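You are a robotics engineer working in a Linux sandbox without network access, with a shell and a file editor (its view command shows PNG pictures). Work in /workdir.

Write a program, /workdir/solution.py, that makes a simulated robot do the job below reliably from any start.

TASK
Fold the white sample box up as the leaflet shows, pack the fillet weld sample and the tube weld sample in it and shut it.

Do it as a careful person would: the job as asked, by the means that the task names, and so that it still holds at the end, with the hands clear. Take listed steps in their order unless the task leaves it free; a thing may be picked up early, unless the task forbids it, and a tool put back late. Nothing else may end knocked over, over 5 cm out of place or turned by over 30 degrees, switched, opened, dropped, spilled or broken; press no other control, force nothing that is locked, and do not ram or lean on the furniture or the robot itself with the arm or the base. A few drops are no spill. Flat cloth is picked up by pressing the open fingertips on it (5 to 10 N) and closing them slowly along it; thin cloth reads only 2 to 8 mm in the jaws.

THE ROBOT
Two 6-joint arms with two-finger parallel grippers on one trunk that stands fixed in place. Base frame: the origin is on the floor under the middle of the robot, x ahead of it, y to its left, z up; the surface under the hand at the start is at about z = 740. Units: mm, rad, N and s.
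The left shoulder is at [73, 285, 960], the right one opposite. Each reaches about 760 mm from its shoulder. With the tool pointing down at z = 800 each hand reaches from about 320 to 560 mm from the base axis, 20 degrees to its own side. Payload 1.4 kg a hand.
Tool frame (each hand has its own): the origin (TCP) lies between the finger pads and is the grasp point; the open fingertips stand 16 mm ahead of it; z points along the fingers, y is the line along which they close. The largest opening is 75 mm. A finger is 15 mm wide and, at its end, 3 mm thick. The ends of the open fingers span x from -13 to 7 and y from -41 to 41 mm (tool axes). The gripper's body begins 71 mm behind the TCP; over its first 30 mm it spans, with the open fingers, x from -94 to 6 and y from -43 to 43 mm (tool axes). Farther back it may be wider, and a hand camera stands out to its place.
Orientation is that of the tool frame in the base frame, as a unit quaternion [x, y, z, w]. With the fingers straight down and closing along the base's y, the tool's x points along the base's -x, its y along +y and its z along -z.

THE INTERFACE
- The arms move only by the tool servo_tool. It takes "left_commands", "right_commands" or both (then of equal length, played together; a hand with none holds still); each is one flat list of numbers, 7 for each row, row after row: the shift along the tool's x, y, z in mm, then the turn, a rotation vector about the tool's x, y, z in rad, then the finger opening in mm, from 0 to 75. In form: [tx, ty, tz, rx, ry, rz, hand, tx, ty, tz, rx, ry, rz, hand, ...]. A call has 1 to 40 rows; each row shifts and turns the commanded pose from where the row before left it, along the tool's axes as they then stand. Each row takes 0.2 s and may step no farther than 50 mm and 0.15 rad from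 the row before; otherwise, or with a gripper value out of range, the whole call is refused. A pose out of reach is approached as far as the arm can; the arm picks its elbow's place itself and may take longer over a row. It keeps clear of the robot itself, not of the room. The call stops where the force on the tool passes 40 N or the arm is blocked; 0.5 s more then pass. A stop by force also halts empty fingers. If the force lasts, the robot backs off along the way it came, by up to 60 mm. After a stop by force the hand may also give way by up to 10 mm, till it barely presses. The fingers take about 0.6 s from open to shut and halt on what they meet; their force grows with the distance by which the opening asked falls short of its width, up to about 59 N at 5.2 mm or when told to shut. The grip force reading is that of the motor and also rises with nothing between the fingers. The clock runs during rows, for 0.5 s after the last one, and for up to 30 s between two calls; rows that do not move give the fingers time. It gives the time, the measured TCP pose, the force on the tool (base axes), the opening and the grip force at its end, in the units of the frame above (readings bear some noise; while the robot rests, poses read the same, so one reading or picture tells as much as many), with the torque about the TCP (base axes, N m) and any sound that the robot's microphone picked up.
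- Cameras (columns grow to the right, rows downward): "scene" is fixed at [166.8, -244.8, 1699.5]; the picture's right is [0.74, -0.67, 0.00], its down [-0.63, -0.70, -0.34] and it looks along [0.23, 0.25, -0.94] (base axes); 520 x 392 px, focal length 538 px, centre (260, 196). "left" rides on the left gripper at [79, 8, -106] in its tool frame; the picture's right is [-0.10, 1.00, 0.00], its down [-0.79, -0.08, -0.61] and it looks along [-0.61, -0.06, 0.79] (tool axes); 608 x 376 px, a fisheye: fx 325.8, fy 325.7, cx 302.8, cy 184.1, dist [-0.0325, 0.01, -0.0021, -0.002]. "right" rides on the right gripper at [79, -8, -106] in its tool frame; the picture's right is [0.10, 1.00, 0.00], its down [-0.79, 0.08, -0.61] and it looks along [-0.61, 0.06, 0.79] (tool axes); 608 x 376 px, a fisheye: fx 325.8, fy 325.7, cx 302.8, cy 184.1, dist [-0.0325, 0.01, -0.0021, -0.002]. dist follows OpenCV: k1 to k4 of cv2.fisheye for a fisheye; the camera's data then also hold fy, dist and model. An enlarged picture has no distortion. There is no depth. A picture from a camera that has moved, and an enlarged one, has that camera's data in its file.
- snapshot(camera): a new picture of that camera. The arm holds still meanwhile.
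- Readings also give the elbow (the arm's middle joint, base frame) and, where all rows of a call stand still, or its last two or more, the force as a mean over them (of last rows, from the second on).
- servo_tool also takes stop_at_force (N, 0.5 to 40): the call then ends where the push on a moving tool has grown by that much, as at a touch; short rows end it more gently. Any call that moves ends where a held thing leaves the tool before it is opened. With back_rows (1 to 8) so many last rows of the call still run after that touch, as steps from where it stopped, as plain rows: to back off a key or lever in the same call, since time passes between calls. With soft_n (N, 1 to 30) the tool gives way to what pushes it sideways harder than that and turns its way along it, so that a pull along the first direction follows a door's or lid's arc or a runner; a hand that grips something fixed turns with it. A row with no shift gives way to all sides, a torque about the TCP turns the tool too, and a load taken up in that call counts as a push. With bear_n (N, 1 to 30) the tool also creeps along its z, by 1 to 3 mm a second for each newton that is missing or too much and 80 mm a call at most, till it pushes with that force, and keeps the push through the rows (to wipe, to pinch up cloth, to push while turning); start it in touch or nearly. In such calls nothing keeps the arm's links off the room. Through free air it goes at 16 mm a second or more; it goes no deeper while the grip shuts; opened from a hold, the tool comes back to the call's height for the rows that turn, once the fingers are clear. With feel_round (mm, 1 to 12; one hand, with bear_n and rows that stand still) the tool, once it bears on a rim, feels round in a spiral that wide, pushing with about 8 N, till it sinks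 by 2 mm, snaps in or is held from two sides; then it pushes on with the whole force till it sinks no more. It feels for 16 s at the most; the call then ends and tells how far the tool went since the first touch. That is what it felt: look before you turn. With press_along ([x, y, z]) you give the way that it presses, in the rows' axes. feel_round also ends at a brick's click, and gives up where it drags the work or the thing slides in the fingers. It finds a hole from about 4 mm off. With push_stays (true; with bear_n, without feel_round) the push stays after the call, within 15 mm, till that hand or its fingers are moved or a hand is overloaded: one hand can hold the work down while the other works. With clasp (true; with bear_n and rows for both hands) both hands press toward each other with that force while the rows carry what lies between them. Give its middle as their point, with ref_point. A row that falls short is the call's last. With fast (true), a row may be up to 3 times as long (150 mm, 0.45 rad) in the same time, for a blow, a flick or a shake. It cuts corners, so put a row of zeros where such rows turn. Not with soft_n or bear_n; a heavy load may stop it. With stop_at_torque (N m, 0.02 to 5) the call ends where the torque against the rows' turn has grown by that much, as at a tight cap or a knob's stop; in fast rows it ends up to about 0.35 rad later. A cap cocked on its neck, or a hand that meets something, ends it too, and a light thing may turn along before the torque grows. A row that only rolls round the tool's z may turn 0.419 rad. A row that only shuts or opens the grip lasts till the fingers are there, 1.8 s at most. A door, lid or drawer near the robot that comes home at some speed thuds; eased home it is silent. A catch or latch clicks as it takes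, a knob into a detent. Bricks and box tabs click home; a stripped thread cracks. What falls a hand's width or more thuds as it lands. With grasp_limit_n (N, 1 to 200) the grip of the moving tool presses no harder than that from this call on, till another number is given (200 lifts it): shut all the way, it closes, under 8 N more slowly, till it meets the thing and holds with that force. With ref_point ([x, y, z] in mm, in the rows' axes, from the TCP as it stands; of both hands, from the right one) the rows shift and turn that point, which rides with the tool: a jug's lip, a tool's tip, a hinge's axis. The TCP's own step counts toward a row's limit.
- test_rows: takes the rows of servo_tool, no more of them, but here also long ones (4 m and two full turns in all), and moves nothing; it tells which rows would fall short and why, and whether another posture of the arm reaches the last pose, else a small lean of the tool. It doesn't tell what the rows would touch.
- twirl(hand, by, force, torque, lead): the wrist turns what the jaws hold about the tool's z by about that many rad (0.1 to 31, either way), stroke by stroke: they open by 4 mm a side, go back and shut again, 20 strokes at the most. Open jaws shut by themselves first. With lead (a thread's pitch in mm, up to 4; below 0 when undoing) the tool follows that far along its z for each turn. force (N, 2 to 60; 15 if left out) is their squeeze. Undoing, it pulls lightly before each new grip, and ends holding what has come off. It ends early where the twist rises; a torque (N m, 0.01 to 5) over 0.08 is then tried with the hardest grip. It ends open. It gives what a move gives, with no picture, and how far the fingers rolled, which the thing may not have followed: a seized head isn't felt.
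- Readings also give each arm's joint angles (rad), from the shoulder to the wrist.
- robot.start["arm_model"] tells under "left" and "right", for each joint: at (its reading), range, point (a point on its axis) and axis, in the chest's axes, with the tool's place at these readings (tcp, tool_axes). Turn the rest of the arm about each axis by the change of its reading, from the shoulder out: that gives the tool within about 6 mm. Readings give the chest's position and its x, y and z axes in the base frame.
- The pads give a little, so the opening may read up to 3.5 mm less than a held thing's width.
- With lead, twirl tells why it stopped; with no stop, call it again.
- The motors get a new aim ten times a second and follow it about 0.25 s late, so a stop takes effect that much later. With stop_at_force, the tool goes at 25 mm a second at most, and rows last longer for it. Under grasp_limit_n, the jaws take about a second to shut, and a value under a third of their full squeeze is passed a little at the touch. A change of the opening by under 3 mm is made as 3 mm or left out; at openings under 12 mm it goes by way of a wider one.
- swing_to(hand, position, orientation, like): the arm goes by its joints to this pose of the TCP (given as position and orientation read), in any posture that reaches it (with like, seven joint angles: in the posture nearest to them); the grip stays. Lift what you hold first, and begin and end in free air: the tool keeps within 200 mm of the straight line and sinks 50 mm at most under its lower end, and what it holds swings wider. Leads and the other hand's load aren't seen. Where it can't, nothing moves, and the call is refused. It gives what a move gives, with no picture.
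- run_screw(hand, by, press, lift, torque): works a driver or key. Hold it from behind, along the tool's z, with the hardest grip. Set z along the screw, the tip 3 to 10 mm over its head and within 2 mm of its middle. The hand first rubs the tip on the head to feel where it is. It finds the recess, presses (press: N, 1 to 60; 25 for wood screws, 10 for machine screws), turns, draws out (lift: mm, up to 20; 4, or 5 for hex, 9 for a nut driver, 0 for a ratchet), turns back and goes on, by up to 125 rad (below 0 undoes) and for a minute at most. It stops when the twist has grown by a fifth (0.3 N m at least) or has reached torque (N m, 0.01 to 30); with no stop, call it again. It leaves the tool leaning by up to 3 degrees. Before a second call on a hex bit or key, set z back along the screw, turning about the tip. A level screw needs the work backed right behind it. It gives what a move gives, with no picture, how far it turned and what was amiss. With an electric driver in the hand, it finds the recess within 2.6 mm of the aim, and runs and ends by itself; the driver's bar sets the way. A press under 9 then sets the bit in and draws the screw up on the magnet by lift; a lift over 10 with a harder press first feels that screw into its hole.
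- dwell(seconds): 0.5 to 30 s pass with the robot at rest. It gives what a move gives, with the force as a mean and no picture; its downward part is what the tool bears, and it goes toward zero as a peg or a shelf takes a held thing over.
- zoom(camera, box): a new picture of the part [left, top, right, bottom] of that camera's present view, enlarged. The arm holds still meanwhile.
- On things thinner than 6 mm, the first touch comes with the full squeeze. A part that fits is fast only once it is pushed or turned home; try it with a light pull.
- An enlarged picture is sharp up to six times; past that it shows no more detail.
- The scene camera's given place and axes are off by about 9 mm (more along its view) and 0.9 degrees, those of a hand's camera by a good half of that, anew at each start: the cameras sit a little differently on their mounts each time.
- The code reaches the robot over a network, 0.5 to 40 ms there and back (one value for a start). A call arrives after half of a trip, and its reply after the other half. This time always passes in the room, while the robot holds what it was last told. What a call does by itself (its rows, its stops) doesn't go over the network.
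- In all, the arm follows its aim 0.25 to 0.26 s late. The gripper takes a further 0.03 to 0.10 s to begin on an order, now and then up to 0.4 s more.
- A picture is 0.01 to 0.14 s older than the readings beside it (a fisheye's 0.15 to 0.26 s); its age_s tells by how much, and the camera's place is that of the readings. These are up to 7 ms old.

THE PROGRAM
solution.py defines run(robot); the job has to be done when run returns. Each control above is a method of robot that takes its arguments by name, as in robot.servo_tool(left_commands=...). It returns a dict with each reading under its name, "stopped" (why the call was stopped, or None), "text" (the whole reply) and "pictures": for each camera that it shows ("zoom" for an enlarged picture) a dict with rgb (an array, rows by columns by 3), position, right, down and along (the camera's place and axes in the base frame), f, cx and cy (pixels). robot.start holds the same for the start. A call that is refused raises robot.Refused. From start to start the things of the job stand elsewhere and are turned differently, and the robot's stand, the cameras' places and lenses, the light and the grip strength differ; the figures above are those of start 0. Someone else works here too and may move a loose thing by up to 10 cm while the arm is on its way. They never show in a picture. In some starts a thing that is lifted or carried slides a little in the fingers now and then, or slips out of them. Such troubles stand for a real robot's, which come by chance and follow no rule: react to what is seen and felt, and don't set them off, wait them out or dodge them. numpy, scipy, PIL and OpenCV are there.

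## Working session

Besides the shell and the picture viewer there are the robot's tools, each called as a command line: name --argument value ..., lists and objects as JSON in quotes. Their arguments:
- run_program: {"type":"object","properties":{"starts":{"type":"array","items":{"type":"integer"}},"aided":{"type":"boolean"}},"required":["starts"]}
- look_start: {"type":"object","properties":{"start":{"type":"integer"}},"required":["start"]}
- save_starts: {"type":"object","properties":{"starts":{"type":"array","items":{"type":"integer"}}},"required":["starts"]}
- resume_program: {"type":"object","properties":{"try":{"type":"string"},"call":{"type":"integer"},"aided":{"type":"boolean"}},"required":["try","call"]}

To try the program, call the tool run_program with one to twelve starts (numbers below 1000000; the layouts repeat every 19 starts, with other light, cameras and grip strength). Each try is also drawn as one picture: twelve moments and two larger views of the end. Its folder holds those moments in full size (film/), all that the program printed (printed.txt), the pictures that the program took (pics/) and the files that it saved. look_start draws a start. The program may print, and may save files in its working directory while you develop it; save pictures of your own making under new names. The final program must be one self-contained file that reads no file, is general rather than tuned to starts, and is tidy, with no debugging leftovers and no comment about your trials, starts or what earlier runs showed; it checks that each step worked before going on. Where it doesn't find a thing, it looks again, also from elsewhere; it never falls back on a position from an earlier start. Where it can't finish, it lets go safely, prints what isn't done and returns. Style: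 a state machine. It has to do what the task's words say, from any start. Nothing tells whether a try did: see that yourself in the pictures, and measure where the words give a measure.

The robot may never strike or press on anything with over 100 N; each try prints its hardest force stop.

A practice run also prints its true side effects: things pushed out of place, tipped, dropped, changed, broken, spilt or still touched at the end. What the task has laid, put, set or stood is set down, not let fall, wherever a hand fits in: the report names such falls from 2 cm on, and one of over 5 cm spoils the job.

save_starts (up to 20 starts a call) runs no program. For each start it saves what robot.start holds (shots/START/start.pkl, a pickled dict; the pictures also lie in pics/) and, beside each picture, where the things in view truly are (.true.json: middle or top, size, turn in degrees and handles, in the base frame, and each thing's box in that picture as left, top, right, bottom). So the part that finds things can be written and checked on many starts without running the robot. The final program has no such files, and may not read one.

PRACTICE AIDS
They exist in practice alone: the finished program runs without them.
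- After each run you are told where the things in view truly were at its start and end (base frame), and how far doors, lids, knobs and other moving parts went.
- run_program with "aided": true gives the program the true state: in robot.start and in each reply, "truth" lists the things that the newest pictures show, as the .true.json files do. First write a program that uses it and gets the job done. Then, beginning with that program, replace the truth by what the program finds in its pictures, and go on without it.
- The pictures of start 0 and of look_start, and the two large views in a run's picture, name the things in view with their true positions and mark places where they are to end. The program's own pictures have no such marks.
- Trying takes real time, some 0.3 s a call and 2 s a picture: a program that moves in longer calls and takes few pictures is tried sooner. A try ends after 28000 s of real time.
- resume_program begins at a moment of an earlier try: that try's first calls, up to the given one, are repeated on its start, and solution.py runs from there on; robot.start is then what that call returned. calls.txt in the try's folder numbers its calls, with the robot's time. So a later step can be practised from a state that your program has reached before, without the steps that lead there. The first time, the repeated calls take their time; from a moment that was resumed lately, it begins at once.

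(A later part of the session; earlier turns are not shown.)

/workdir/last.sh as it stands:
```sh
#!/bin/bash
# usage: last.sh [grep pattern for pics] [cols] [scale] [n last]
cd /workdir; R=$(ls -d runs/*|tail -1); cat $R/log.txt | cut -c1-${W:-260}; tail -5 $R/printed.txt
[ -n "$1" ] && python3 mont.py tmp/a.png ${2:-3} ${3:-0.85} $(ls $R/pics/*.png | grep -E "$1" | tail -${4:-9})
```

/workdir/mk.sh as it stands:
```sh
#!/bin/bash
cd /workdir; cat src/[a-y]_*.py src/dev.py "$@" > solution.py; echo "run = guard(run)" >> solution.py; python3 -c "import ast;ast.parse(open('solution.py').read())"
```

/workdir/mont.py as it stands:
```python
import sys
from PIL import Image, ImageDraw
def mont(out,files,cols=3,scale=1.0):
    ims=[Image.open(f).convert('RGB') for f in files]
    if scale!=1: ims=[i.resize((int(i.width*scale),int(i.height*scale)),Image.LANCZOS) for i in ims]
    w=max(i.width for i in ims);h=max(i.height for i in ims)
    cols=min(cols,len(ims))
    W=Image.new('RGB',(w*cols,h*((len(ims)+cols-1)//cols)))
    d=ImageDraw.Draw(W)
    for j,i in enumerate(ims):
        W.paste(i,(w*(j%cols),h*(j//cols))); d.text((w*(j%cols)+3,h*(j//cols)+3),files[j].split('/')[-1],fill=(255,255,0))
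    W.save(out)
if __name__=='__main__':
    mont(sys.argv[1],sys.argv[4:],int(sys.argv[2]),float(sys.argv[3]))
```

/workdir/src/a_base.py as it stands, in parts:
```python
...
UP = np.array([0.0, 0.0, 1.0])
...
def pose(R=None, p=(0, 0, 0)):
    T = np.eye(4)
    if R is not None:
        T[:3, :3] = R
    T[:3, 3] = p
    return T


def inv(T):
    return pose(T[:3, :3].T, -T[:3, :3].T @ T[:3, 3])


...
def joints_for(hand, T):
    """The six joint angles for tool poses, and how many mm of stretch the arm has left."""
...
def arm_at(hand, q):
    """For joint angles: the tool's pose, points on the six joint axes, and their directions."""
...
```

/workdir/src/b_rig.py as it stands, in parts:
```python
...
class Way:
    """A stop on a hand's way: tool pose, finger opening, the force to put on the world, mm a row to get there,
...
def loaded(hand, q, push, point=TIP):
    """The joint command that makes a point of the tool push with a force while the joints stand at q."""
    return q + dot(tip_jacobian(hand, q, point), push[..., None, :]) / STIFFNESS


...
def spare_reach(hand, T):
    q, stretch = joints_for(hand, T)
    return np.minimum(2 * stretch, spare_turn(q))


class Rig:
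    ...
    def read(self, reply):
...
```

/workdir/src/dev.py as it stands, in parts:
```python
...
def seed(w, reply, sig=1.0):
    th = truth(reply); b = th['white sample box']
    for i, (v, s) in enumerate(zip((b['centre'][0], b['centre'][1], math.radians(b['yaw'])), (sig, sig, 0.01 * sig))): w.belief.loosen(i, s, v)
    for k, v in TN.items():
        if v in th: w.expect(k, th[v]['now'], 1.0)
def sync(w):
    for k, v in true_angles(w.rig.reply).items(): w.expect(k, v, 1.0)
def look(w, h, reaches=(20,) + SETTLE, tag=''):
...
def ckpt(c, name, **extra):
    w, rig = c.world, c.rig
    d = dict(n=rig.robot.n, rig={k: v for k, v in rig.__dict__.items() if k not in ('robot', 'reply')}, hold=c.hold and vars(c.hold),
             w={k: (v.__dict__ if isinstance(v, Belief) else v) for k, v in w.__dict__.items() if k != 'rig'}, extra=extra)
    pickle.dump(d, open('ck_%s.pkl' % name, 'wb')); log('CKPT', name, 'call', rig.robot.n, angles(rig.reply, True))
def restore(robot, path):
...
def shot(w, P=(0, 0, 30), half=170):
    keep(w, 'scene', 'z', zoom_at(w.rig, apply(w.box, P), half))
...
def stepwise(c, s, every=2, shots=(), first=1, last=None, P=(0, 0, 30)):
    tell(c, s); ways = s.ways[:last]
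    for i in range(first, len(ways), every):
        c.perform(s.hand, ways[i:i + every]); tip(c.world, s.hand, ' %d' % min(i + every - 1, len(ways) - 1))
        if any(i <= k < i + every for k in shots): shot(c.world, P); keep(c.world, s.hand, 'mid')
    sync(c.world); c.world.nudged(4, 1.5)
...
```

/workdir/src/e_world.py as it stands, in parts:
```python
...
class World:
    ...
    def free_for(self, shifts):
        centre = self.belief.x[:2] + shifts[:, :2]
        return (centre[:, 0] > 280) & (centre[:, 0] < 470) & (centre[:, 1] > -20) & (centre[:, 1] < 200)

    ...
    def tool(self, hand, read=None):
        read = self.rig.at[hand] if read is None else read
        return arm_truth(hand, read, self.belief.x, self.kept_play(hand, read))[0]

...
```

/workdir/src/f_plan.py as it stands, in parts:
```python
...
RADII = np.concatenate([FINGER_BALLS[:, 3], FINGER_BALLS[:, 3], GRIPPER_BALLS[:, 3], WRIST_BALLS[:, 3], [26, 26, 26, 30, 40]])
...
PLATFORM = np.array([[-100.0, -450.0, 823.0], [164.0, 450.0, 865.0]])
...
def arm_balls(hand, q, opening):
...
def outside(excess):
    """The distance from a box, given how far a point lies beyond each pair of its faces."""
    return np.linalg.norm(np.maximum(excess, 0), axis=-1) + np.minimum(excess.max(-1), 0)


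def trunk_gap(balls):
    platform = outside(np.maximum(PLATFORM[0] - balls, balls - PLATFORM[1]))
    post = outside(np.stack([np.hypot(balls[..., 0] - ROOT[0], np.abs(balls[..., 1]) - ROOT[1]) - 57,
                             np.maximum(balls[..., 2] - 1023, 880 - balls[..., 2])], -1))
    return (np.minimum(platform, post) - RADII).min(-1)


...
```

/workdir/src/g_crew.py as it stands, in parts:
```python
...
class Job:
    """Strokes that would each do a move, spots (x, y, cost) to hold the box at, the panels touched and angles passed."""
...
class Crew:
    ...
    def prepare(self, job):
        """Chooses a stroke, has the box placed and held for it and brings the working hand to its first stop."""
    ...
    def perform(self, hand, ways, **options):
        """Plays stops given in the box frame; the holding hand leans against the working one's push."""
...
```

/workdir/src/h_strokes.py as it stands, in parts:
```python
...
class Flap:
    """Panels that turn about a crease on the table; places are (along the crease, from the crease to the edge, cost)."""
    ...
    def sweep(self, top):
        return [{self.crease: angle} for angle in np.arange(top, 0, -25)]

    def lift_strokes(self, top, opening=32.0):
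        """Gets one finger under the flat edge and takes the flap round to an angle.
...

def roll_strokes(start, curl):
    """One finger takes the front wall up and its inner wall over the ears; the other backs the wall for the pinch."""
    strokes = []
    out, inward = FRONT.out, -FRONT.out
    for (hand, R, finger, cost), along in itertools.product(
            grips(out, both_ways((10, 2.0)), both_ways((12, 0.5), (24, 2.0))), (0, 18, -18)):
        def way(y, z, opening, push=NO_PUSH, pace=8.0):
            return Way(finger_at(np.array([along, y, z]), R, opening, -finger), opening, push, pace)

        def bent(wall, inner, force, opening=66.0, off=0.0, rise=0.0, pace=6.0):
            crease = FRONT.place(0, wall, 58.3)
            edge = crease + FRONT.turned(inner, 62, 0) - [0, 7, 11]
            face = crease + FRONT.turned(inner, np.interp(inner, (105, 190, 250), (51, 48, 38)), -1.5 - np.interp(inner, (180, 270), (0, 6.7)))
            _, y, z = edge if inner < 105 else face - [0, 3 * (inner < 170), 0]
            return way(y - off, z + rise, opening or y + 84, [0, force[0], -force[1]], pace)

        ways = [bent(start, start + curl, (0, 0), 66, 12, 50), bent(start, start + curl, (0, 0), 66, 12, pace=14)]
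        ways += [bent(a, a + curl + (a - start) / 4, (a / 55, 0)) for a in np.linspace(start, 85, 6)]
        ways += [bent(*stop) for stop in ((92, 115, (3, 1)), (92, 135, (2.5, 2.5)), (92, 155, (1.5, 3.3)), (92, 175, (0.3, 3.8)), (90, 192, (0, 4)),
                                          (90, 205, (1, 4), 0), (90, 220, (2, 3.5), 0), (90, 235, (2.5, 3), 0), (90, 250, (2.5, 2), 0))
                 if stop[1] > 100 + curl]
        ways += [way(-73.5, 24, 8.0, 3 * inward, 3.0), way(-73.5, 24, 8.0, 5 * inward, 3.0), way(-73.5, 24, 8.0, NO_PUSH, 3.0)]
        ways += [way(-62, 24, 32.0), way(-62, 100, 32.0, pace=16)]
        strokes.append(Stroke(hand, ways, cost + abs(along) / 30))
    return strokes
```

resume_program --try "048_start1" --call 274 --aided true

```text
start 1: the program ran to its end; ended at 708 s after 9 calls; force stops 0; side effects: none; picture: runs/050_start1/film.png
truly, at the start (base frame, mm): white sample box middle [375.0, 14.0, 741.0], turned 35.0 degrees; fillet weld sample middle [452.0, -250.0, 749.0], turned 143.0 degrees; white sample box inside top [374.0, 16.0, 743.0], turned 35.0 degrees; tube weld sample middle [317.0, -239.0, 751.0], turned -115.0 degrees; white sample box left back ear middle [227.0, 41.0, 741.0], turned to 0.0 degrees (shut 90.0, open 0.0); white sample box back wall middle [311.0, 105.0, 741.0], turned to -0.0 degrees (shut 90.0, open 0.0); white sample box left side middle [289.0, -47.0, 741.0], turned to -0.0 degrees (shut 90.0, open 0.0); white sample box left lid wing middle [171.0, 139.0, 741.0], turned to 0.0 degrees (shut 90.0, open 0.0); white sample box lid middle [249.0, 191.0, 741.0], turned to 0.0 degrees (shut 90.0, open 0.0); white sample box right back ear middle [398.0, 163.0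, 741.0], turned to 0.0 degrees (shut 90.0, open 0.0); white sample box left front ear middle [351.0, -134.0, 741.0], turned to -0.0 degrees (shut 90.0, open 0.0); white sample box right side middle [461.0, 76.0, 741.0], turned to -0.0 degrees (shut 90.0, open 0.0); white sample box front wall middle [439.0, -76.0, 741.0], turned to -0.0 degrees (shut 90.0, open 0.0); white sample box right lid wing middle [324.0, 248.0, 741.0], turned to 0.0 degrees (shut 90.0, open 0.0); white sample box wall top middle [458.0, -102.0, 741.0], turned to -0.0 degrees (shut 90.0, open 0.0); white sample box inner wall middle [476.0, -128.0, 741.0], turned to -0.0 degrees (shut 90.0, open 0.0)
truly, at the end (base frame, mm): white sample box middle [329.0, 3.0, 742.0], turned 36.0 degrees; fillet weld sample middle [458.0, -185.0, 749.0], turned 144.0 degrees; white sample box inside top [328.0, 4.0, 743.0], turned 36.0 degrees; tube weld sample middle [317.0, -239.0, 751.0], turned -115.0 degrees; white sample box left front ear middle [336.0, -89.0, 771.0], turned to 89.6 degrees (shut 90.0, open 0.0); white sample box front wall middle [376.0, -64.0, 771.0], turned to 89.5 degrees (shut 90.0, open 0.0); white sample box inner wall middle [372.0, -58.0, 771.0], turned to 90.5 degrees (shut 90.0, open 0.0); white sample box wall top middle [374.0, -61.0, 800.0], turned to 88.8 degrees (shut 90.0, open 0.0); white sample box left side middle [266.0, -42.0, 771.0], turned to 89.2 degrees (shut 90.0, open 0.0); white sample box right front ear middle [413.0, -33.0, 771.0], turned to 89.6 degrees (shut 90.0, open 0.0); white sample box right side middle [391.0, 48.0, 771.0], turned to 89.2 degrees (shut 90.0, open 0.0); white sample box left back ear middle [240.0, 43.0, 771.0], turned to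 77.6 degrees (shut 90.0, open 0.0); white sample box right back ear middle [318.0, 100.0, 771.0], turned to 77.6 degrees (shut 90.0, open 0.0); white sample box back wall middle [264.0, 93.0, 741.0], turned to -0.0 degrees (shut 90.0, open 0.0); white sample box right lid wing middle [277.0, 236.0, 742.0], turned to 0.1 degrees (shut 90.0, open 0.0); white sample box lid flap middle [143.0, 260.0, 742.0], turned to 0.1 degrees (shut 90.0, open 0.0)
truly, parts that move: white sample box left back ear turns from 90 (shut) to 0 (open) degrees: 0 at the start, 0 to 77.7 on the way, 77.6 at the end; white sample box back wall turns from 90 (shut) to 0 (open) degrees: -0 at the start, -1.4 to -0 on the way, -0 at the end; white sample box left side turns from 90 (shut) to 0 (open) degrees: -0 at the start, -0 to 89.2 on the way, 89.2 at the end; white sample box left lid wing turns from 90 (shut) to 0 (open) degrees: 0 at the start, 0 to 0 on the way, 0 at the end; white sample box lid turns from 90 (shut) to 0 (open) degrees: 0 at the start, 0 to 0 on the way, 0 at the end; white sample box right back ear turns from 90 (shut) to 0 (open) degrees: 0 at the start, 0 to 77.7 on the way, 77.6 at the end; white sample box left front ear turns from 90 (shut) to 0 (open) degrees: -0 at the start, -0 to 89.9 on the way, 89.6 at the end; white sample box right side turns from 90 (shut) to 0 (open) degrees: -0 at the start, -0 to 89.2 on the way, 89.2 at the end
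```

```bash
cd /workdir && W=190 ./last.sh | grep -v "  look"
```

```text
press 10 op 14 sq 2 r tip [-49.1 -77.4  25.4] w 13 miss [ 1  0 -2] felt [-5  0 -9] | S+=88 S-=88 be+=78 be-=78 fe+=90 fe-=90 F=90 T=54 I=120 box=333,-6,742,37,0
       90.3 53.6 119.8
press 19 op 14 sq 4 r tip [-49.4 -77.2  23.5] w 13 miss [ 1  0 -2] felt [ -9  -1 -18] | T=68 I=107 box=333,-6,742,36,0
       89.9 67.6 106.8
press 19 op 9 sq 18 r tip [-49.4 -76.4  22.7] w 9 miss [ 1 -1 -2] felt [-10  -1 -18] | T=74 I=106 box=333,-4,742,35,1
       89.8 74.4 105.8
press 19 op 0 sq 58 r tip [-49.4 -77.   22.7] w 9 miss [ 1  0 -2] felt [-10  -1 -18] | 
       89.8 74.4 105.8
press 25 op 0 sq 59 r tip [-51.1 -76.7  21.8] w 9 miss [ 3 -1 -1] felt [-12  -1 -23] | 
       89.8 74.4 105.8
   !! call 280 servo_tool None :: heard: click, click
press 25 op 13 sq 0 r tip [-51.3 -75.6  20.1] w 13 miss [ 3 -2  1] felt [-12  -1 -22] | S+=89 S-=89 T=90 I=91 box=333,-3,742,35,0
       89.7 89.5 90.9
press 25 op 0 sq 59 r tip [-51.  -75.5  20. ] w 9 miss [ 3 -2  1] felt [-12  -1 -22] | B=-1 box=333,-2,743,35,1
       89.7 90.3 90.3
press 0 op 13 sq 0 r tip [-48.1 -77.6  23.1] w 13 miss [ 0  0 -2] felt [ 0  0 -1] | B=-0 box=334,-4,742,35,0
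       89.5 88.9 90.4
open r tip [-49.  -77.7  27.2] w 36 miss [1 0 3] felt [0 0 1] | box=329,3,742,36,0
CKPT end call 283 S+=89 S-=89 be+=78 be-=78 fe+=90 fe-=90 F=90 T=89 I=90
```

```bash
cd /workdir
python3 - <<'E'
s=open('src/e_world.py').read()
s=s.replace("(centre[:, 0] > 280) & (centre[:, 0] < 470) & (centre[:, 1] > -20) & (centre[:, 1] < 200)","(centre[:, 0] > 280) & (centre[:, 0] < 540) & (centre[:, 1] > -60) & (centre[:, 1] < 200)")
open('src/e_world.py','w').write(s)
s=open('src/h_strokes.py').read()
s=s.replace('''

def roll_strokes''','''WINGS = {s: Flap('wing' + s, [(233, 50.3, 0), (214, 50.3, 0.5), (252, 50.3, 0.5)]) for s in '+-'}
TUCK = Flap('flap', [(0, 48.5, 0), (36, 48.5, 0.3), (-36, 48.5, 0.3)])


def roll_strokes''')
open('src/h_strokes.py','w').write(s)
E
cat > exp10.py <<'E'


def run(robot):
    c, w, rig = restore(robot, '050/end'); sync(w)
    c.perform('right', [Way(pose(p=75 * UP) @ inv(w.box) @ w.tool('right'), 36, pace=10)]); seed(w, rig.reply, 2); w.look('right')
    for sg, f in WINGS.items():
        k = 1 if sg == '+' else -1
        s = c.prepare(Job(f.lift_strokes(162), [(-k * x, y, (50 - x) / 30) for x in (20, 50) for y in (150, 190, 230, 280)], f.panels, f.sweep(162)))
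        stepwise(c, s, 3); ckpt(c, 'wing' + sg)
    s = c.prepare(Job(TUCK.lift_strokes(162), [(x, y, (y - 150) / 40) for x in (-35, 0, 35) for y in (150, 175, 200)], TUCK.panels, TUCK.sweep(162)))
    stepwise(c, s, 3); ckpt(c, 'flap'); shot(w, (0, 150, 30), 220)
E
./mk.sh exp10.py
```

```text
(no output)
```

resume_program --try "050_start1" --call 283 --aided true

```text
start 1: the program ran to its end; ended at 708 s after 0 calls; force stops 0; side effects: none; picture: runs/051_start1/film.png
truly, at the start (base frame, mm): white sample box middle [375.0, 14.0, 741.0], turned 35.0 degrees; fillet weld sample middle [452.0, -250.0, 749.0], turned 143.0 degrees; white sample box inside top [374.0, 16.0, 743.0], turned 35.0 degrees; tube weld sample middle [317.0, -239.0, 751.0], turned -115.0 degrees; white sample box left back ear middle [227.0, 41.0, 741.0], turned to 0.0 degrees (shut 90.0, open 0.0); white sample box back wall middle [311.0, 105.0, 741.0], turned to -0.0 degrees (shut 90.0, open 0.0); white sample box left side middle [289.0, -47.0, 741.0], turned to -0.0 degrees (shut 90.0, open 0.0); white sample box left lid wing middle [171.0, 139.0, 741.0], turned to 0.0 degrees (shut 90.0, open 0.0); white sample box lid middle [249.0, 191.0, 741.0], turned to 0.0 degrees (shut 90.0, open 0.0); white sample box right back ear middle [398.0, 163.0, 741.0], turned to 0.0 degrees (shut 90.0, open 0.0); white sample box left front ear middle [351.0, -134.0, 741.0], turned to -0.0 degrees (shut 90.0, open 0.0); white sample box right side middle [461.0, 76.0, 741.0], turned to -0.0 degrees (shut 90.0, open 0.0); white sample box front wall middle [439.0, -76.0, 741.0], turned to -0.0 degrees (shut 90.0, open 0.0); white sample box right lid wing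 middle [324.0, 248.0, 741.0], turned to 0.0 degrees (shut 90.0, open 0.0); white sample box wall top middle [458.0, -102.0, 741.0], turned to -0.0 degrees (shut 90.0, open 0.0); white sample box inner wall middle [476.0, -128.0, 741.0], turned to -0.0 degrees (shut 90.0, open 0.0)
truly, at the end (base frame, mm): white sample box middle [329.0, 3.0, 742.0], turned 36.0 degrees; fillet weld sample middle [458.0, -185.0, 749.0], turned 144.0 degrees; white sample box inside top [328.0, 4.0, 743.0], turned 36.0 degrees; tube weld sample middle [317.0, -239.0, 751.0], turned -115.0 degrees; white sample box left front ear middle [336.0, -89.0, 771.0], turned to 89.6 degrees (shut 90.0, open 0.0); white sample box front wall middle [376.0, -64.0, 771.0], turned to 89.5 degrees (shut 90.0, open 0.0); white sample box inner wall middle [372.0, -58.0, 771.0], turned to 90.5 degrees (shut 90.0, open 0.0); white sample box wall top middle [374.0, -61.0, 800.0], turned to 88.8 degrees (shut 90.0, open 0.0); white sample box left side middle [266.0, -42.0, 771.0], turned to 89.2 degrees (shut 90.0, open 0.0); white sample box right front ear middle [413.0, -33.0, 771.0], turned to 89.6 degrees (shut 90.0, open 0.0); white sample box right side middle [391.0, 48.0, 771.0], turned to 89.2 degrees (shut 90.0, open 0.0); white sample box left back ear middle [240.0, 43.0, 771.0], turned to 77.6 degrees (shut 90.0, open 0.0); white sample box right back ear middle [318.0, 100.0, 771.0], turned to 77.6 degrees (shut 90.0, open 0.0); white sample box back wall middle [264.0, 93.0, 741.0], turned to -0.0 degrees (shut 90.0, open 0.0); white sample box right lid wing middle [277.0, 236.0, 742.0], turned to 0.1 degrees (shut 90.0, open 0.0); white sample box lid flap middle [143.0, 260.0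, 742.0], turned to 0.1 degrees (shut 90.0, open 0.0)
truly, parts that move: white sample box left back ear turns from 90 (shut) to 0 (open) degrees: 0 at the start, 0 to 77.7 on the way, 77.6 at the end; white sample box back wall turns from 90 (shut) to 0 (open) degrees: -0 at the start, -1.4 to -0 on the way, -0 at the end; white sample box left side turns from 90 (shut) to 0 (open) degrees: -0 at the start, -0 to 89.2 on the way, 89.2 at the end; white sample box left lid wing turns from 90 (shut) to 0 (open) degrees: 0 at the start, 0 to 0 on the way, 0 at the end; white sample box lid turns from 90 (shut) to 0 (open) degrees: 0 at the start, 0 to 0 on the way, 0 at the end; white sample box right back ear turns from 90 (shut) to 0 (open) degrees: 0 at the start, 0 to 77.7 on the way, 77.6 at the end; white sample box left front ear turns from 90 (shut) to 0 (open) degrees: -0 at the start, -0 to 89.9 on the way, 89.6 at the end; white sample box right side turns from 90 (shut) to 0 (open) degrees: -0 at the start, -0 to 89.2 on the way, 89.2 at the end
```

```bash
cd /workdir && W=150 ./last.sh zoom 1 1 1 | grep -v "  look"
```

```text
     ~^^^^^^^
  File "solution.py", line 1557, in run
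    c.perform('right', [Way(pose(p=75 * UP) @ inv(w.box) @ w.tool('right'), 36, pace=10)]); seed(w, rig.reply, 2); w.look('right')
    ~~~~~~~~~^^^^^^^^^^^^^^^^^^^^^^^^^^^^^^^^^^^^^^^^^^^^^^^^^^^^^^^^^^^^^^^^^^^^^^^^^^^^^
  File "solution.py", line 1216, in perform
    stop = self.rig.play(tracks, **options)
  File "solution.py", line 219, in play
    raise Trouble(f'the {h} hand cannot reach')
<run_path>.Trouble: the right hand cannot reach
ls: cannot access 'runs/051_start1/pics/*.png': No such file or directory
Traceback (most recent call last):
  File "/workdir/mont.py", line 14, in <module>
    mont(sys.argv[1],sys.argv[4:],int(sys.argv[2]),float(sys.argv[3]))
    ~~~~^^^^^^^^^^^^^^^^^^^^^^^^^^^^^^^^^^^^^^^^^^^^^^^^^^^^^^^^^^^^^^
  File "/workdir/mont.py", line 6, in mont
    w=max(i.width for i in ims);h=max(i.height for i in ims)
ValueError: max() iterable argument is empty
```

```bash
cd /workdir && python3 - <<'E'
s=open('exp10.py').read()
s=s.replace("Way(pose(p=75 * UP) @ inv(w.box) @ w.tool('right'), 36, pace=10)","Way(pose(p=(-30, 0, 60)) @ inv(w.box) @ w.tool('right'), 50, pace=10)")
open('exp10.py','w').write(s)
E
./mk.sh exp10.py; python3 - <<'E'
import pickle,sys
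sys.path.insert(0,'/workdir')
from viz import *
d=pickle.load(open('/workdir/runs/050_start1/ck_end.pkl','rb'))
T=d['rig']['at']['right']; print(joints_for('right',T), spare_reach('right',pose(p=(-24,-18,60))@T))
E
```

```text
(array([ 0.6,  1.1,  1.1,  1.3,  1.6, -0. ]), np.float64(50.66456464723791)) 17.143753528531736
```

resume_program --try "050_start1" --call 283 --aided true

```text
start 1: the program ran to its end; ended at 749 s after 19 calls; force stops 0; side effects: sample box back is still touched; sample box lid is still touched; picture: runs/052_start1/film.png
truly, at the start (base frame, mm): white sample box middle [375.0, 14.0, 741.0], turned 35.0 degrees; fillet weld sample middle [452.0, -250.0, 749.0], turned 143.0 degrees; white sample box inside top [374.0, 16.0, 743.0], turned 35.0 degrees; tube weld sample middle [317.0, -239.0, 751.0], turned -115.0 degrees; white sample box left back ear middle [227.0, 41.0, 741.0], turned to 0.0 degrees (shut 90.0, open 0.0); white sample box back wall middle [311.0, 105.0, 741.0], turned to -0.0 degrees (shut 90.0, open 0.0); white sample box left side middle [289.0, -47.0, 741.0], turned to -0.0 degrees (shut 90.0, open 0.0); white sample box left lid wing middle [171.0, 139.0, 741.0], turned to 0.0 degrees (shut 90.0, open 0.0); white sample box lid middle [249.0, 191.0, 741.0], turned to 0.0 degrees (shut 90.0, open 0.0); white sample box right back ear middle [398.0, 163.0, 741.0], turned to 0.0 degrees (shut 90.0, open 0.0); white sample box left front ear middle [351.0, -134.0, 741.0], turned to -0.0 degrees (shut 90.0, open 0.0); white sample box right side middle [461.0, 76.0, 741.0], turned to -0.0 degrees (shut 90.0, open 0.0); white sample box front wall middle [439.0, -76.0, 741.0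], turned to -0.0 degrees (shut 90.0, open 0.0); white sample box right lid wing middle [324.0, 248.0, 741.0], turned to 0.0 degrees (shut 90.0, open 0.0); white sample box wall top middle [458.0, -102.0, 741.0], turned to -0.0 degrees (shut 90.0, open 0.0); white sample box inner wall middle [476.0, -128.0, 741.0], turned to -0.0 degrees (shut 90.0, open 0.0)
truly, at the end (base frame, mm): white sample box middle [409.0, 31.0, 742.0], turned 44.0 degrees; tube weld sample middle [317.0, -239.0, 751.0], turned -115.0 degrees; white sample box back wall middle [332.0, 111.0, 741.0], turned to -0.0 degrees (shut 90.0, open 0.0); white sample box left back ear middle [316.0, 59.0, 771.0], turned to 77.6 degrees (shut 90.0, open 0.0); white sample box lid middle [259.0, 187.0, 741.0], turned to 0.0 degrees (shut 90.0, open 0.0); white sample box right back ear middle [385.0, 125.0, 771.0], turned to 77.6 degrees (shut 90.0, open 0.0); white sample box left lid wing middle [189.0, 124.0, 742.0], turned to 0.0 degrees (shut 90.0, open 0.0); white sample box right lid wing middle [325.0, 255.0, 742.0], turned to 0.1 degrees (shut 90.0, open 0.0); white sample box left side middle [353.0, -22.0, 771.0], turned to 89.2 degrees (shut 90.0, open 0.0); white sample box lid flap middle [189.0, 260.0, 742.0], turned to 0.1 degrees (shut 90.0, open 0.0); white sample box right side middle [464.0, 84.0, 771.0], turned to 89.2 degrees (shut 90.0, open 0.0); white sample box inner wall middle [461.0, -23.0, 771.0], turned to 90.5 degrees (shut 90.0, open 0.0); white sample box left front ear middle [429.0, -58.0, 771.0], turned to 89.6 degrees (shut 90.0, open 0.0); white sample box wall top middle [463.0, -26.0, 800.0], turned to 88.8 degrees (shut 90.0, open 0.0); large ball finial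 middle [346.0, 570.0, 766.0], turned -90.0 degrees; small ball finial middle [416.0, 570.0, 760.0], turned -90.0 degrees
truly, parts that move: white sample box left back ear turns from 90 (shut) to 0 (open) degrees: 0 at the start, 0 to 77.6 on the way, 77.6 at the end; white sample box back wall turns from 90 (shut) to 0 (open) degrees: -0 at the start, -0 to -0 on the way, -0 at the end; white sample box left side turns from 90 (shut) to 0 (open) degrees: -0 at the start, -0 to 89.2 on the way, 89.2 at the end; white sample box left lid wing turns from 90 (shut) to 0 (open) degrees: 0 at the start, 0 to 0 on the way, 0 at the end; white sample box lid turns from 90 (shut) to 0 (open) degrees: 0 at the start, 0 to 0 on the way, 0 at the end; white sample box right back ear turns from 90 (shut) to 0 (open) degrees: 0 at the start, 0 to 77.6 on the way, 77.6 at the end; white sample box left front ear turns from 90 (shut) to 0 (open) degrees: -0 at the start, -0 to 89.6 on the way, 89.6 at the end; white sample box right side turns from 90 (shut) to 0 (open) degrees: -0 at the start, -0 to 89.2 on the way, 89.2 at the end
```

```bash
cd /workdir && W=150 ./last.sh zoom 1 1 1 2>&1| grep -v "  look"
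```

```text
  RESEED, share 0.40
DRAG [100.  35.   0.]
  RESEED, share 0.48
  RESEED, share 0.04
  -> S+=89 S-=89 be+=78 be-=78 fe+=90 fe-=90 F=90 T=89 I=90 box=409,31,742,44,0
   !! call 297 servo_tool None :: right hand out of reach, approached as far as the arm can: row 3 (row 3: the arm would meet the robot's body; short 
stroke left z[ -2   0 -10] x[-2 10  0] hold [-20. 150.] z[ 5  3 -8] felt [-0.  0.  0.]
   !! call 300 servo_tool None :: right hand out of reach, approached as far as the arm can: row 1 (row 1: the arm would meet the robot's body; short 
   !! call 301 servo_tool None :: right hand out of reach, approached as far as the arm can: row 1 (row 1: the arm would meet the robot's body; short 
   !! call 302 servo_tool None :: right hand out of reach, approached as far as the arm can: row 1 (row 1: the arm would meet the robot's body; short 
       ~^^^^^^^
  File "solution.py", line 1561, in run
    stepwise(c, s, 3); ckpt(c, 'wing' + sg)
    ~~~~~~~~^^^^^^^^^
  File "solution.py", line 1508, in stepwise
    c.perform(s.hand, ways[i:i + every]); tip(c.world, s.hand, ' %d' % min(i + every - 1, len(ways) - 1))
    ~~~~~~~~~^^^^^^^^^^^^^^^^^^^^^^^^^^^
  File "solution.py", line 1223, in perform
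    raise Trouble(f'the {hand} hand was stopped at its work: {stop}')
<run_path>.Trouble: the left hand was stopped at its work: out of reach

Traceback (most recent call last):
  File "/workdir/mont.py", line 14, in <module>
    mont(sys.argv[1],sys.argv[4:],int(sys.argv[2]),float(sys.argv[3]))
    ~~~~^^^^^^^^^^^^^^^^^^^^^^^^^^^^^^^^^^^^^^^^^^^^^^^^^^^^^^^^^^^^^^
  File "/workdir/mont.py", line 6, in mont
    w=max(i.width for i in ims);h=max(i.height for i in ims)
ValueError: max() iterable argument is empty
```

```bash
cd /workdir && grep "!! call" runs/052_start1/log.txt | cut -c60-330; cat viz.py | head -40; cat fake.py why.py; python3 - <<'E'
import pickle,glob,sys
sys.path.insert(0,'/workdir')
from viz import *
f=sorted(glob.glob('/workdir/runs/052_start1/d*_left.pkl'))[-1]; print(f)
d=pickle.load(open(f,'rb'))
T=d['at']['right']; q=joints_for('right',T)[0]; print(T, q)
for F in (0,8,16,23):
    b=arm_balls('right',loaded('right',q,-F*UP)[None],0.0)[0]
    g=outside(np.maximum(PLATFORM[0]-b,b-PLATFORM[1]))-RADII; k=g.argmin(); print(F,trunk_gap(b),k,b[k].round(),RADII[k], arm_at('right',loaded('right',q,-F*UP))[1].round().tolist())
E
```

```text
approached as far as the arm can: row 3 (row 3: the arm would meet the robot's body; short by 4.0 mm and 0.017 rad)
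approached as far as the arm can: row 1 (row 1: the arm would meet the robot's body; short by 48.0 mm and 0.157 rad)
approached as far as the arm can: row 1 (row 1: the arm would meet the robot's body; short by 50.0 mm and 0.157 rad)
approached as far as the arm can: row 1 (row 1: the arm would meet the robot's body; short by 50.0 mm and 0.157 rad)
import sys,pickle,glob,re
src=''.join(open(f).read() for f in sorted(glob.glob('/workdir/src/[a-y]_*.py')))
exec(compile(src,'lib','exec'))
np.set_printoptions(precision=1,suppress=True,linewidth=200)
TN={'side+':'right side','side-':'left side','back ear+':'right back ear','back ear-':'left back ear','front ear+':'right front ear','front ear-':'left front ear','front':'front wall','top':'wall top','inner':'inner wall','back':'back wall','lid':'lid','wing+':'right lid wing','wing-':'left lid wing','flap':'lid flap'}
def tstate(th):
    b=th['white sample box']
    return pose(rot([0,0,math.radians(b['yaw'])]),[*b['centre'][:2],740]),{k:th[v]['now'] for k,v in TN.items() if v in th}
def draw(cam,CB,ang,img=None,col=(0,255,0),s=1):
    """CB: box -> camera"""
    if img is None: img=cv2.resize(cam.rgb,None,fx=s,fy=s,interpolation=cv2.INTER_CUBIC)
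    for n,T in panel_poses(ang).items():
        o=np.array(PANELS[n][3]);M=CB@T
        z=1.5*np.sign(inv(M)[2,3])
        pts=np.concatenate([np.linspace(o[i],o[(i+1)%len(o)],12) for i in range(len(o))])
        P=apply(M,np.c_[pts,np.full(len(pts),z)])
        uv=(cam.pixels(P)+.5)*s-.5
        if (P[:,2]>-20).all(): cv2.polylines(img,[np.round(uv*16).astype(np.int32)],True,col,1,cv2.LINE_AA,4)
    return img
def sheet(ims,cols,out='/workdir/tmp/a.png',scale=1,labels=None):
    h=max(i.shape[0] for i in ims);w=max(i.shape[1] for i in ims);cols=min(cols,len(ims))
    W=np.zeros((h*((len(ims)+cols-1)//cols),w*cols,3),np.uint8)
    for j,i in enumerate(ims):
        W[h*(j//cols):h*(j//cols)+i.shape[0],w*(j%cols):w*(j%cols)+i.shape[1]]=i
        if labels: cv2.putText(W,str(labels[j]),(w*(j%cols)+4,h*(j//cols)+16),0,0.55,(255,255,0),1,cv2.LINE_AA)
    if scale!=1: W=cv2.resize(W,None,fx=scale,fy=scale,interpolation=cv2.INTER_AREA)
    cv2.imwrite(out,W[...,::-1])
# offline stand-in: a robot that follows its commands exactly (no contact), for planning checks
exec(open('/workdir/viz.py').read())
import time
class Fake:
    Refused = RuntimeError
    def __init__(self, at=None):
        self.at = {h: (STANDBY[h] if at is None else at[h]).copy() for h in HANDS}; self.w = {h: 75.0 for h in HANDS}; self.n = 0; self.rows = 0
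        self.start = self.reply()
    def reply(self):
        r = dict(text='', stopped=None)
        for h in HANDS:
            r.update({h + '_position': self.at[h][:3, 3], h + '_orientation': Rotation.from_matrix(self.at[h][:3, :3]).as_quat(), h + '_force': [0] * 3, h + '_torque': [0] * 3,
                      h + '_width': self.w[h], h + '_gripper_force': 0, h + '_joint angles': np.insert(joints_for(h, self.at[h])[0], 2, 0)})
        return r
    def servo_tool(self, **k):
        self.n += 1; self.rows += max(len(k.get(h + '_commands', [])) for h in HANDS) // 7
        for h in HANDS: self.at[h] = self.rig.goal[h].copy(); self.w[h] = self.rig.opening[h]
        return self.reply()
World.look = lambda *a, **k: None
def offline(x=None, y=None, yaw=None, ck=None):
    if ck:
        run, name = ck.split('/'); d = pickle.load(open(glob.glob('/workdir/runs/%s*/ck_%s.pkl' % (run, name))[0], 'rb'))
        f = Fake(d['rig']['at']); rig = Rig(f); rig.__dict__.update(d['rig']); w = World(rig); b = d['w'].pop('belief'); w.__dict__.update(d['w']); w.belief.__dict__.update(b); c = Crew(w)
        if d['hold']: c.hold = Hold(None, None); c.hold.__dict__.update(d['hold'])
    else:
        f = Fake(); rig = Rig(f); w = World(rig); c = Crew(w); w.belief.x[:3] = x, y, math.radians(yaw)
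    f.rig = rig
    return c, w, rig
def desc(s, h=None):
    if s is None: return 'NONE'
    T = s.ways[2].T
    return '%s z%s x%s' % (s.hand[0], (T[:3, 2] * 10).round().astype(int), (T[:3, 0] * 10).round().astype(int)) + (' hold %s z%s x%s' % (apply(h.T, TIP)[:2].round(), (h.T[:3, 2] * 10).round().astype(int), (h.T[:3, 0] * 10).round().astype(int)) if h else '')
exec(open('/workdir/fake.py').read())
def why(c, strokes, spots, worked, sweep=(), n=4):
    w=c.world; rows=[]; B=w.box; card=c.card(worked)
    for s in strokes:
        p=c.poses(s.hand,s.ways)
        asked=loaded(s.hand,p.q,np.array([x.push for x in s.ways])@B[:3,:3].T)
        parts=dict(stretch=4*w.joints(s.hand,p.T)[1],bend=np.degrees(np.minimum(p.q[:,2],asked[:,2])-FOREARM_BEND)-5,turn=spare_turn(p.q),turnA=spare_turn(asked)+4,trunk=np.minimum(trunk_gap(p.read),trunk_gap(p.asked))-3,
                   table=(p.true[:, :, 2] - RADII - TABLE)[:, PAST_FINGERS].min(1),card=p.gap_to(card,8))
        T=s.ways[2].T
        rows.append((-min(v.min() for v in parts.values()),'%s z%s x%s w%d '%(s.hand[0],(T[:3,2]*10).round().astype(int),(T[:3,0]*10).round().astype(int),s.ways[2].opening)+' '.join('%s %.0f@%d'%(k,v.min(),v.argmin()) for k,v in parts.items() if v.min()<25)))
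    for r in sorted(rows)[:n]: print('   ',r[1])
def state(w, **A): w.belief.x[ANGLES]=[A.get(k,0) for k in CREASES]
def show(c, *args):
    t=time.time(); r=c.choose(*args); print('%.0f'%r[0], desc(r[1], r[2]), '%.1fs'%(time.time()-t)); return r
/workdir/runs/052_start1/d299_left.pkl
[[  0.7  -0.7   0.2 286.4]
 [ -0.7  -0.6   0.5 115.3]
 [ -0.2  -0.4  -0.9 759.7]
 [  0.    0.    0.    1. ]] [ 1.1  0.7  1.9 -0.   1.5 -1.2]
0 9.243022663178152 15 [184. 128. 833.] 11.0 [[60.0, -300.0, 960.0], [68.0, -282.0, 960.0], [140.0, -126.0, 1161.0], [212.0, 32.0, 978.0], [228.0, 66.0, 914.0], [228.0, 66.0, 914.0]]
8 9.46486117626469 15 [170. 102. 803.] 11.0 [[60.0, -300.0, 960.0], [68.0, -282.0, 960.0], [144.0, -118.0, 1153.0], [210.0, 27.0, 957.0], [221.0, 51.0, 888.0], [221.0, 51.0, 888.0]]
16 16.01573382969957 17 [215.  50. 860.] 35.0 [[60.0, -300.0, 960.0], [68.0, -282.0, 960.0], [147.0, -110.0, 1144.0], [207.0, 21.0, 937.0], [213.0, 34.0, 865.0], [213.0, 34.0, 865.0]]
23 8.537239877665229 17 [208.  34. 840.] 35.0 [[60.0, -300.0, 960.0], [68.0, -282.0, 960.0], [150.0, -103.0, 1136.0], [205.0, 15.0, 920.0], [206.0, 18.0, 846.0], [206.0, 18.0, 846.0]]
```

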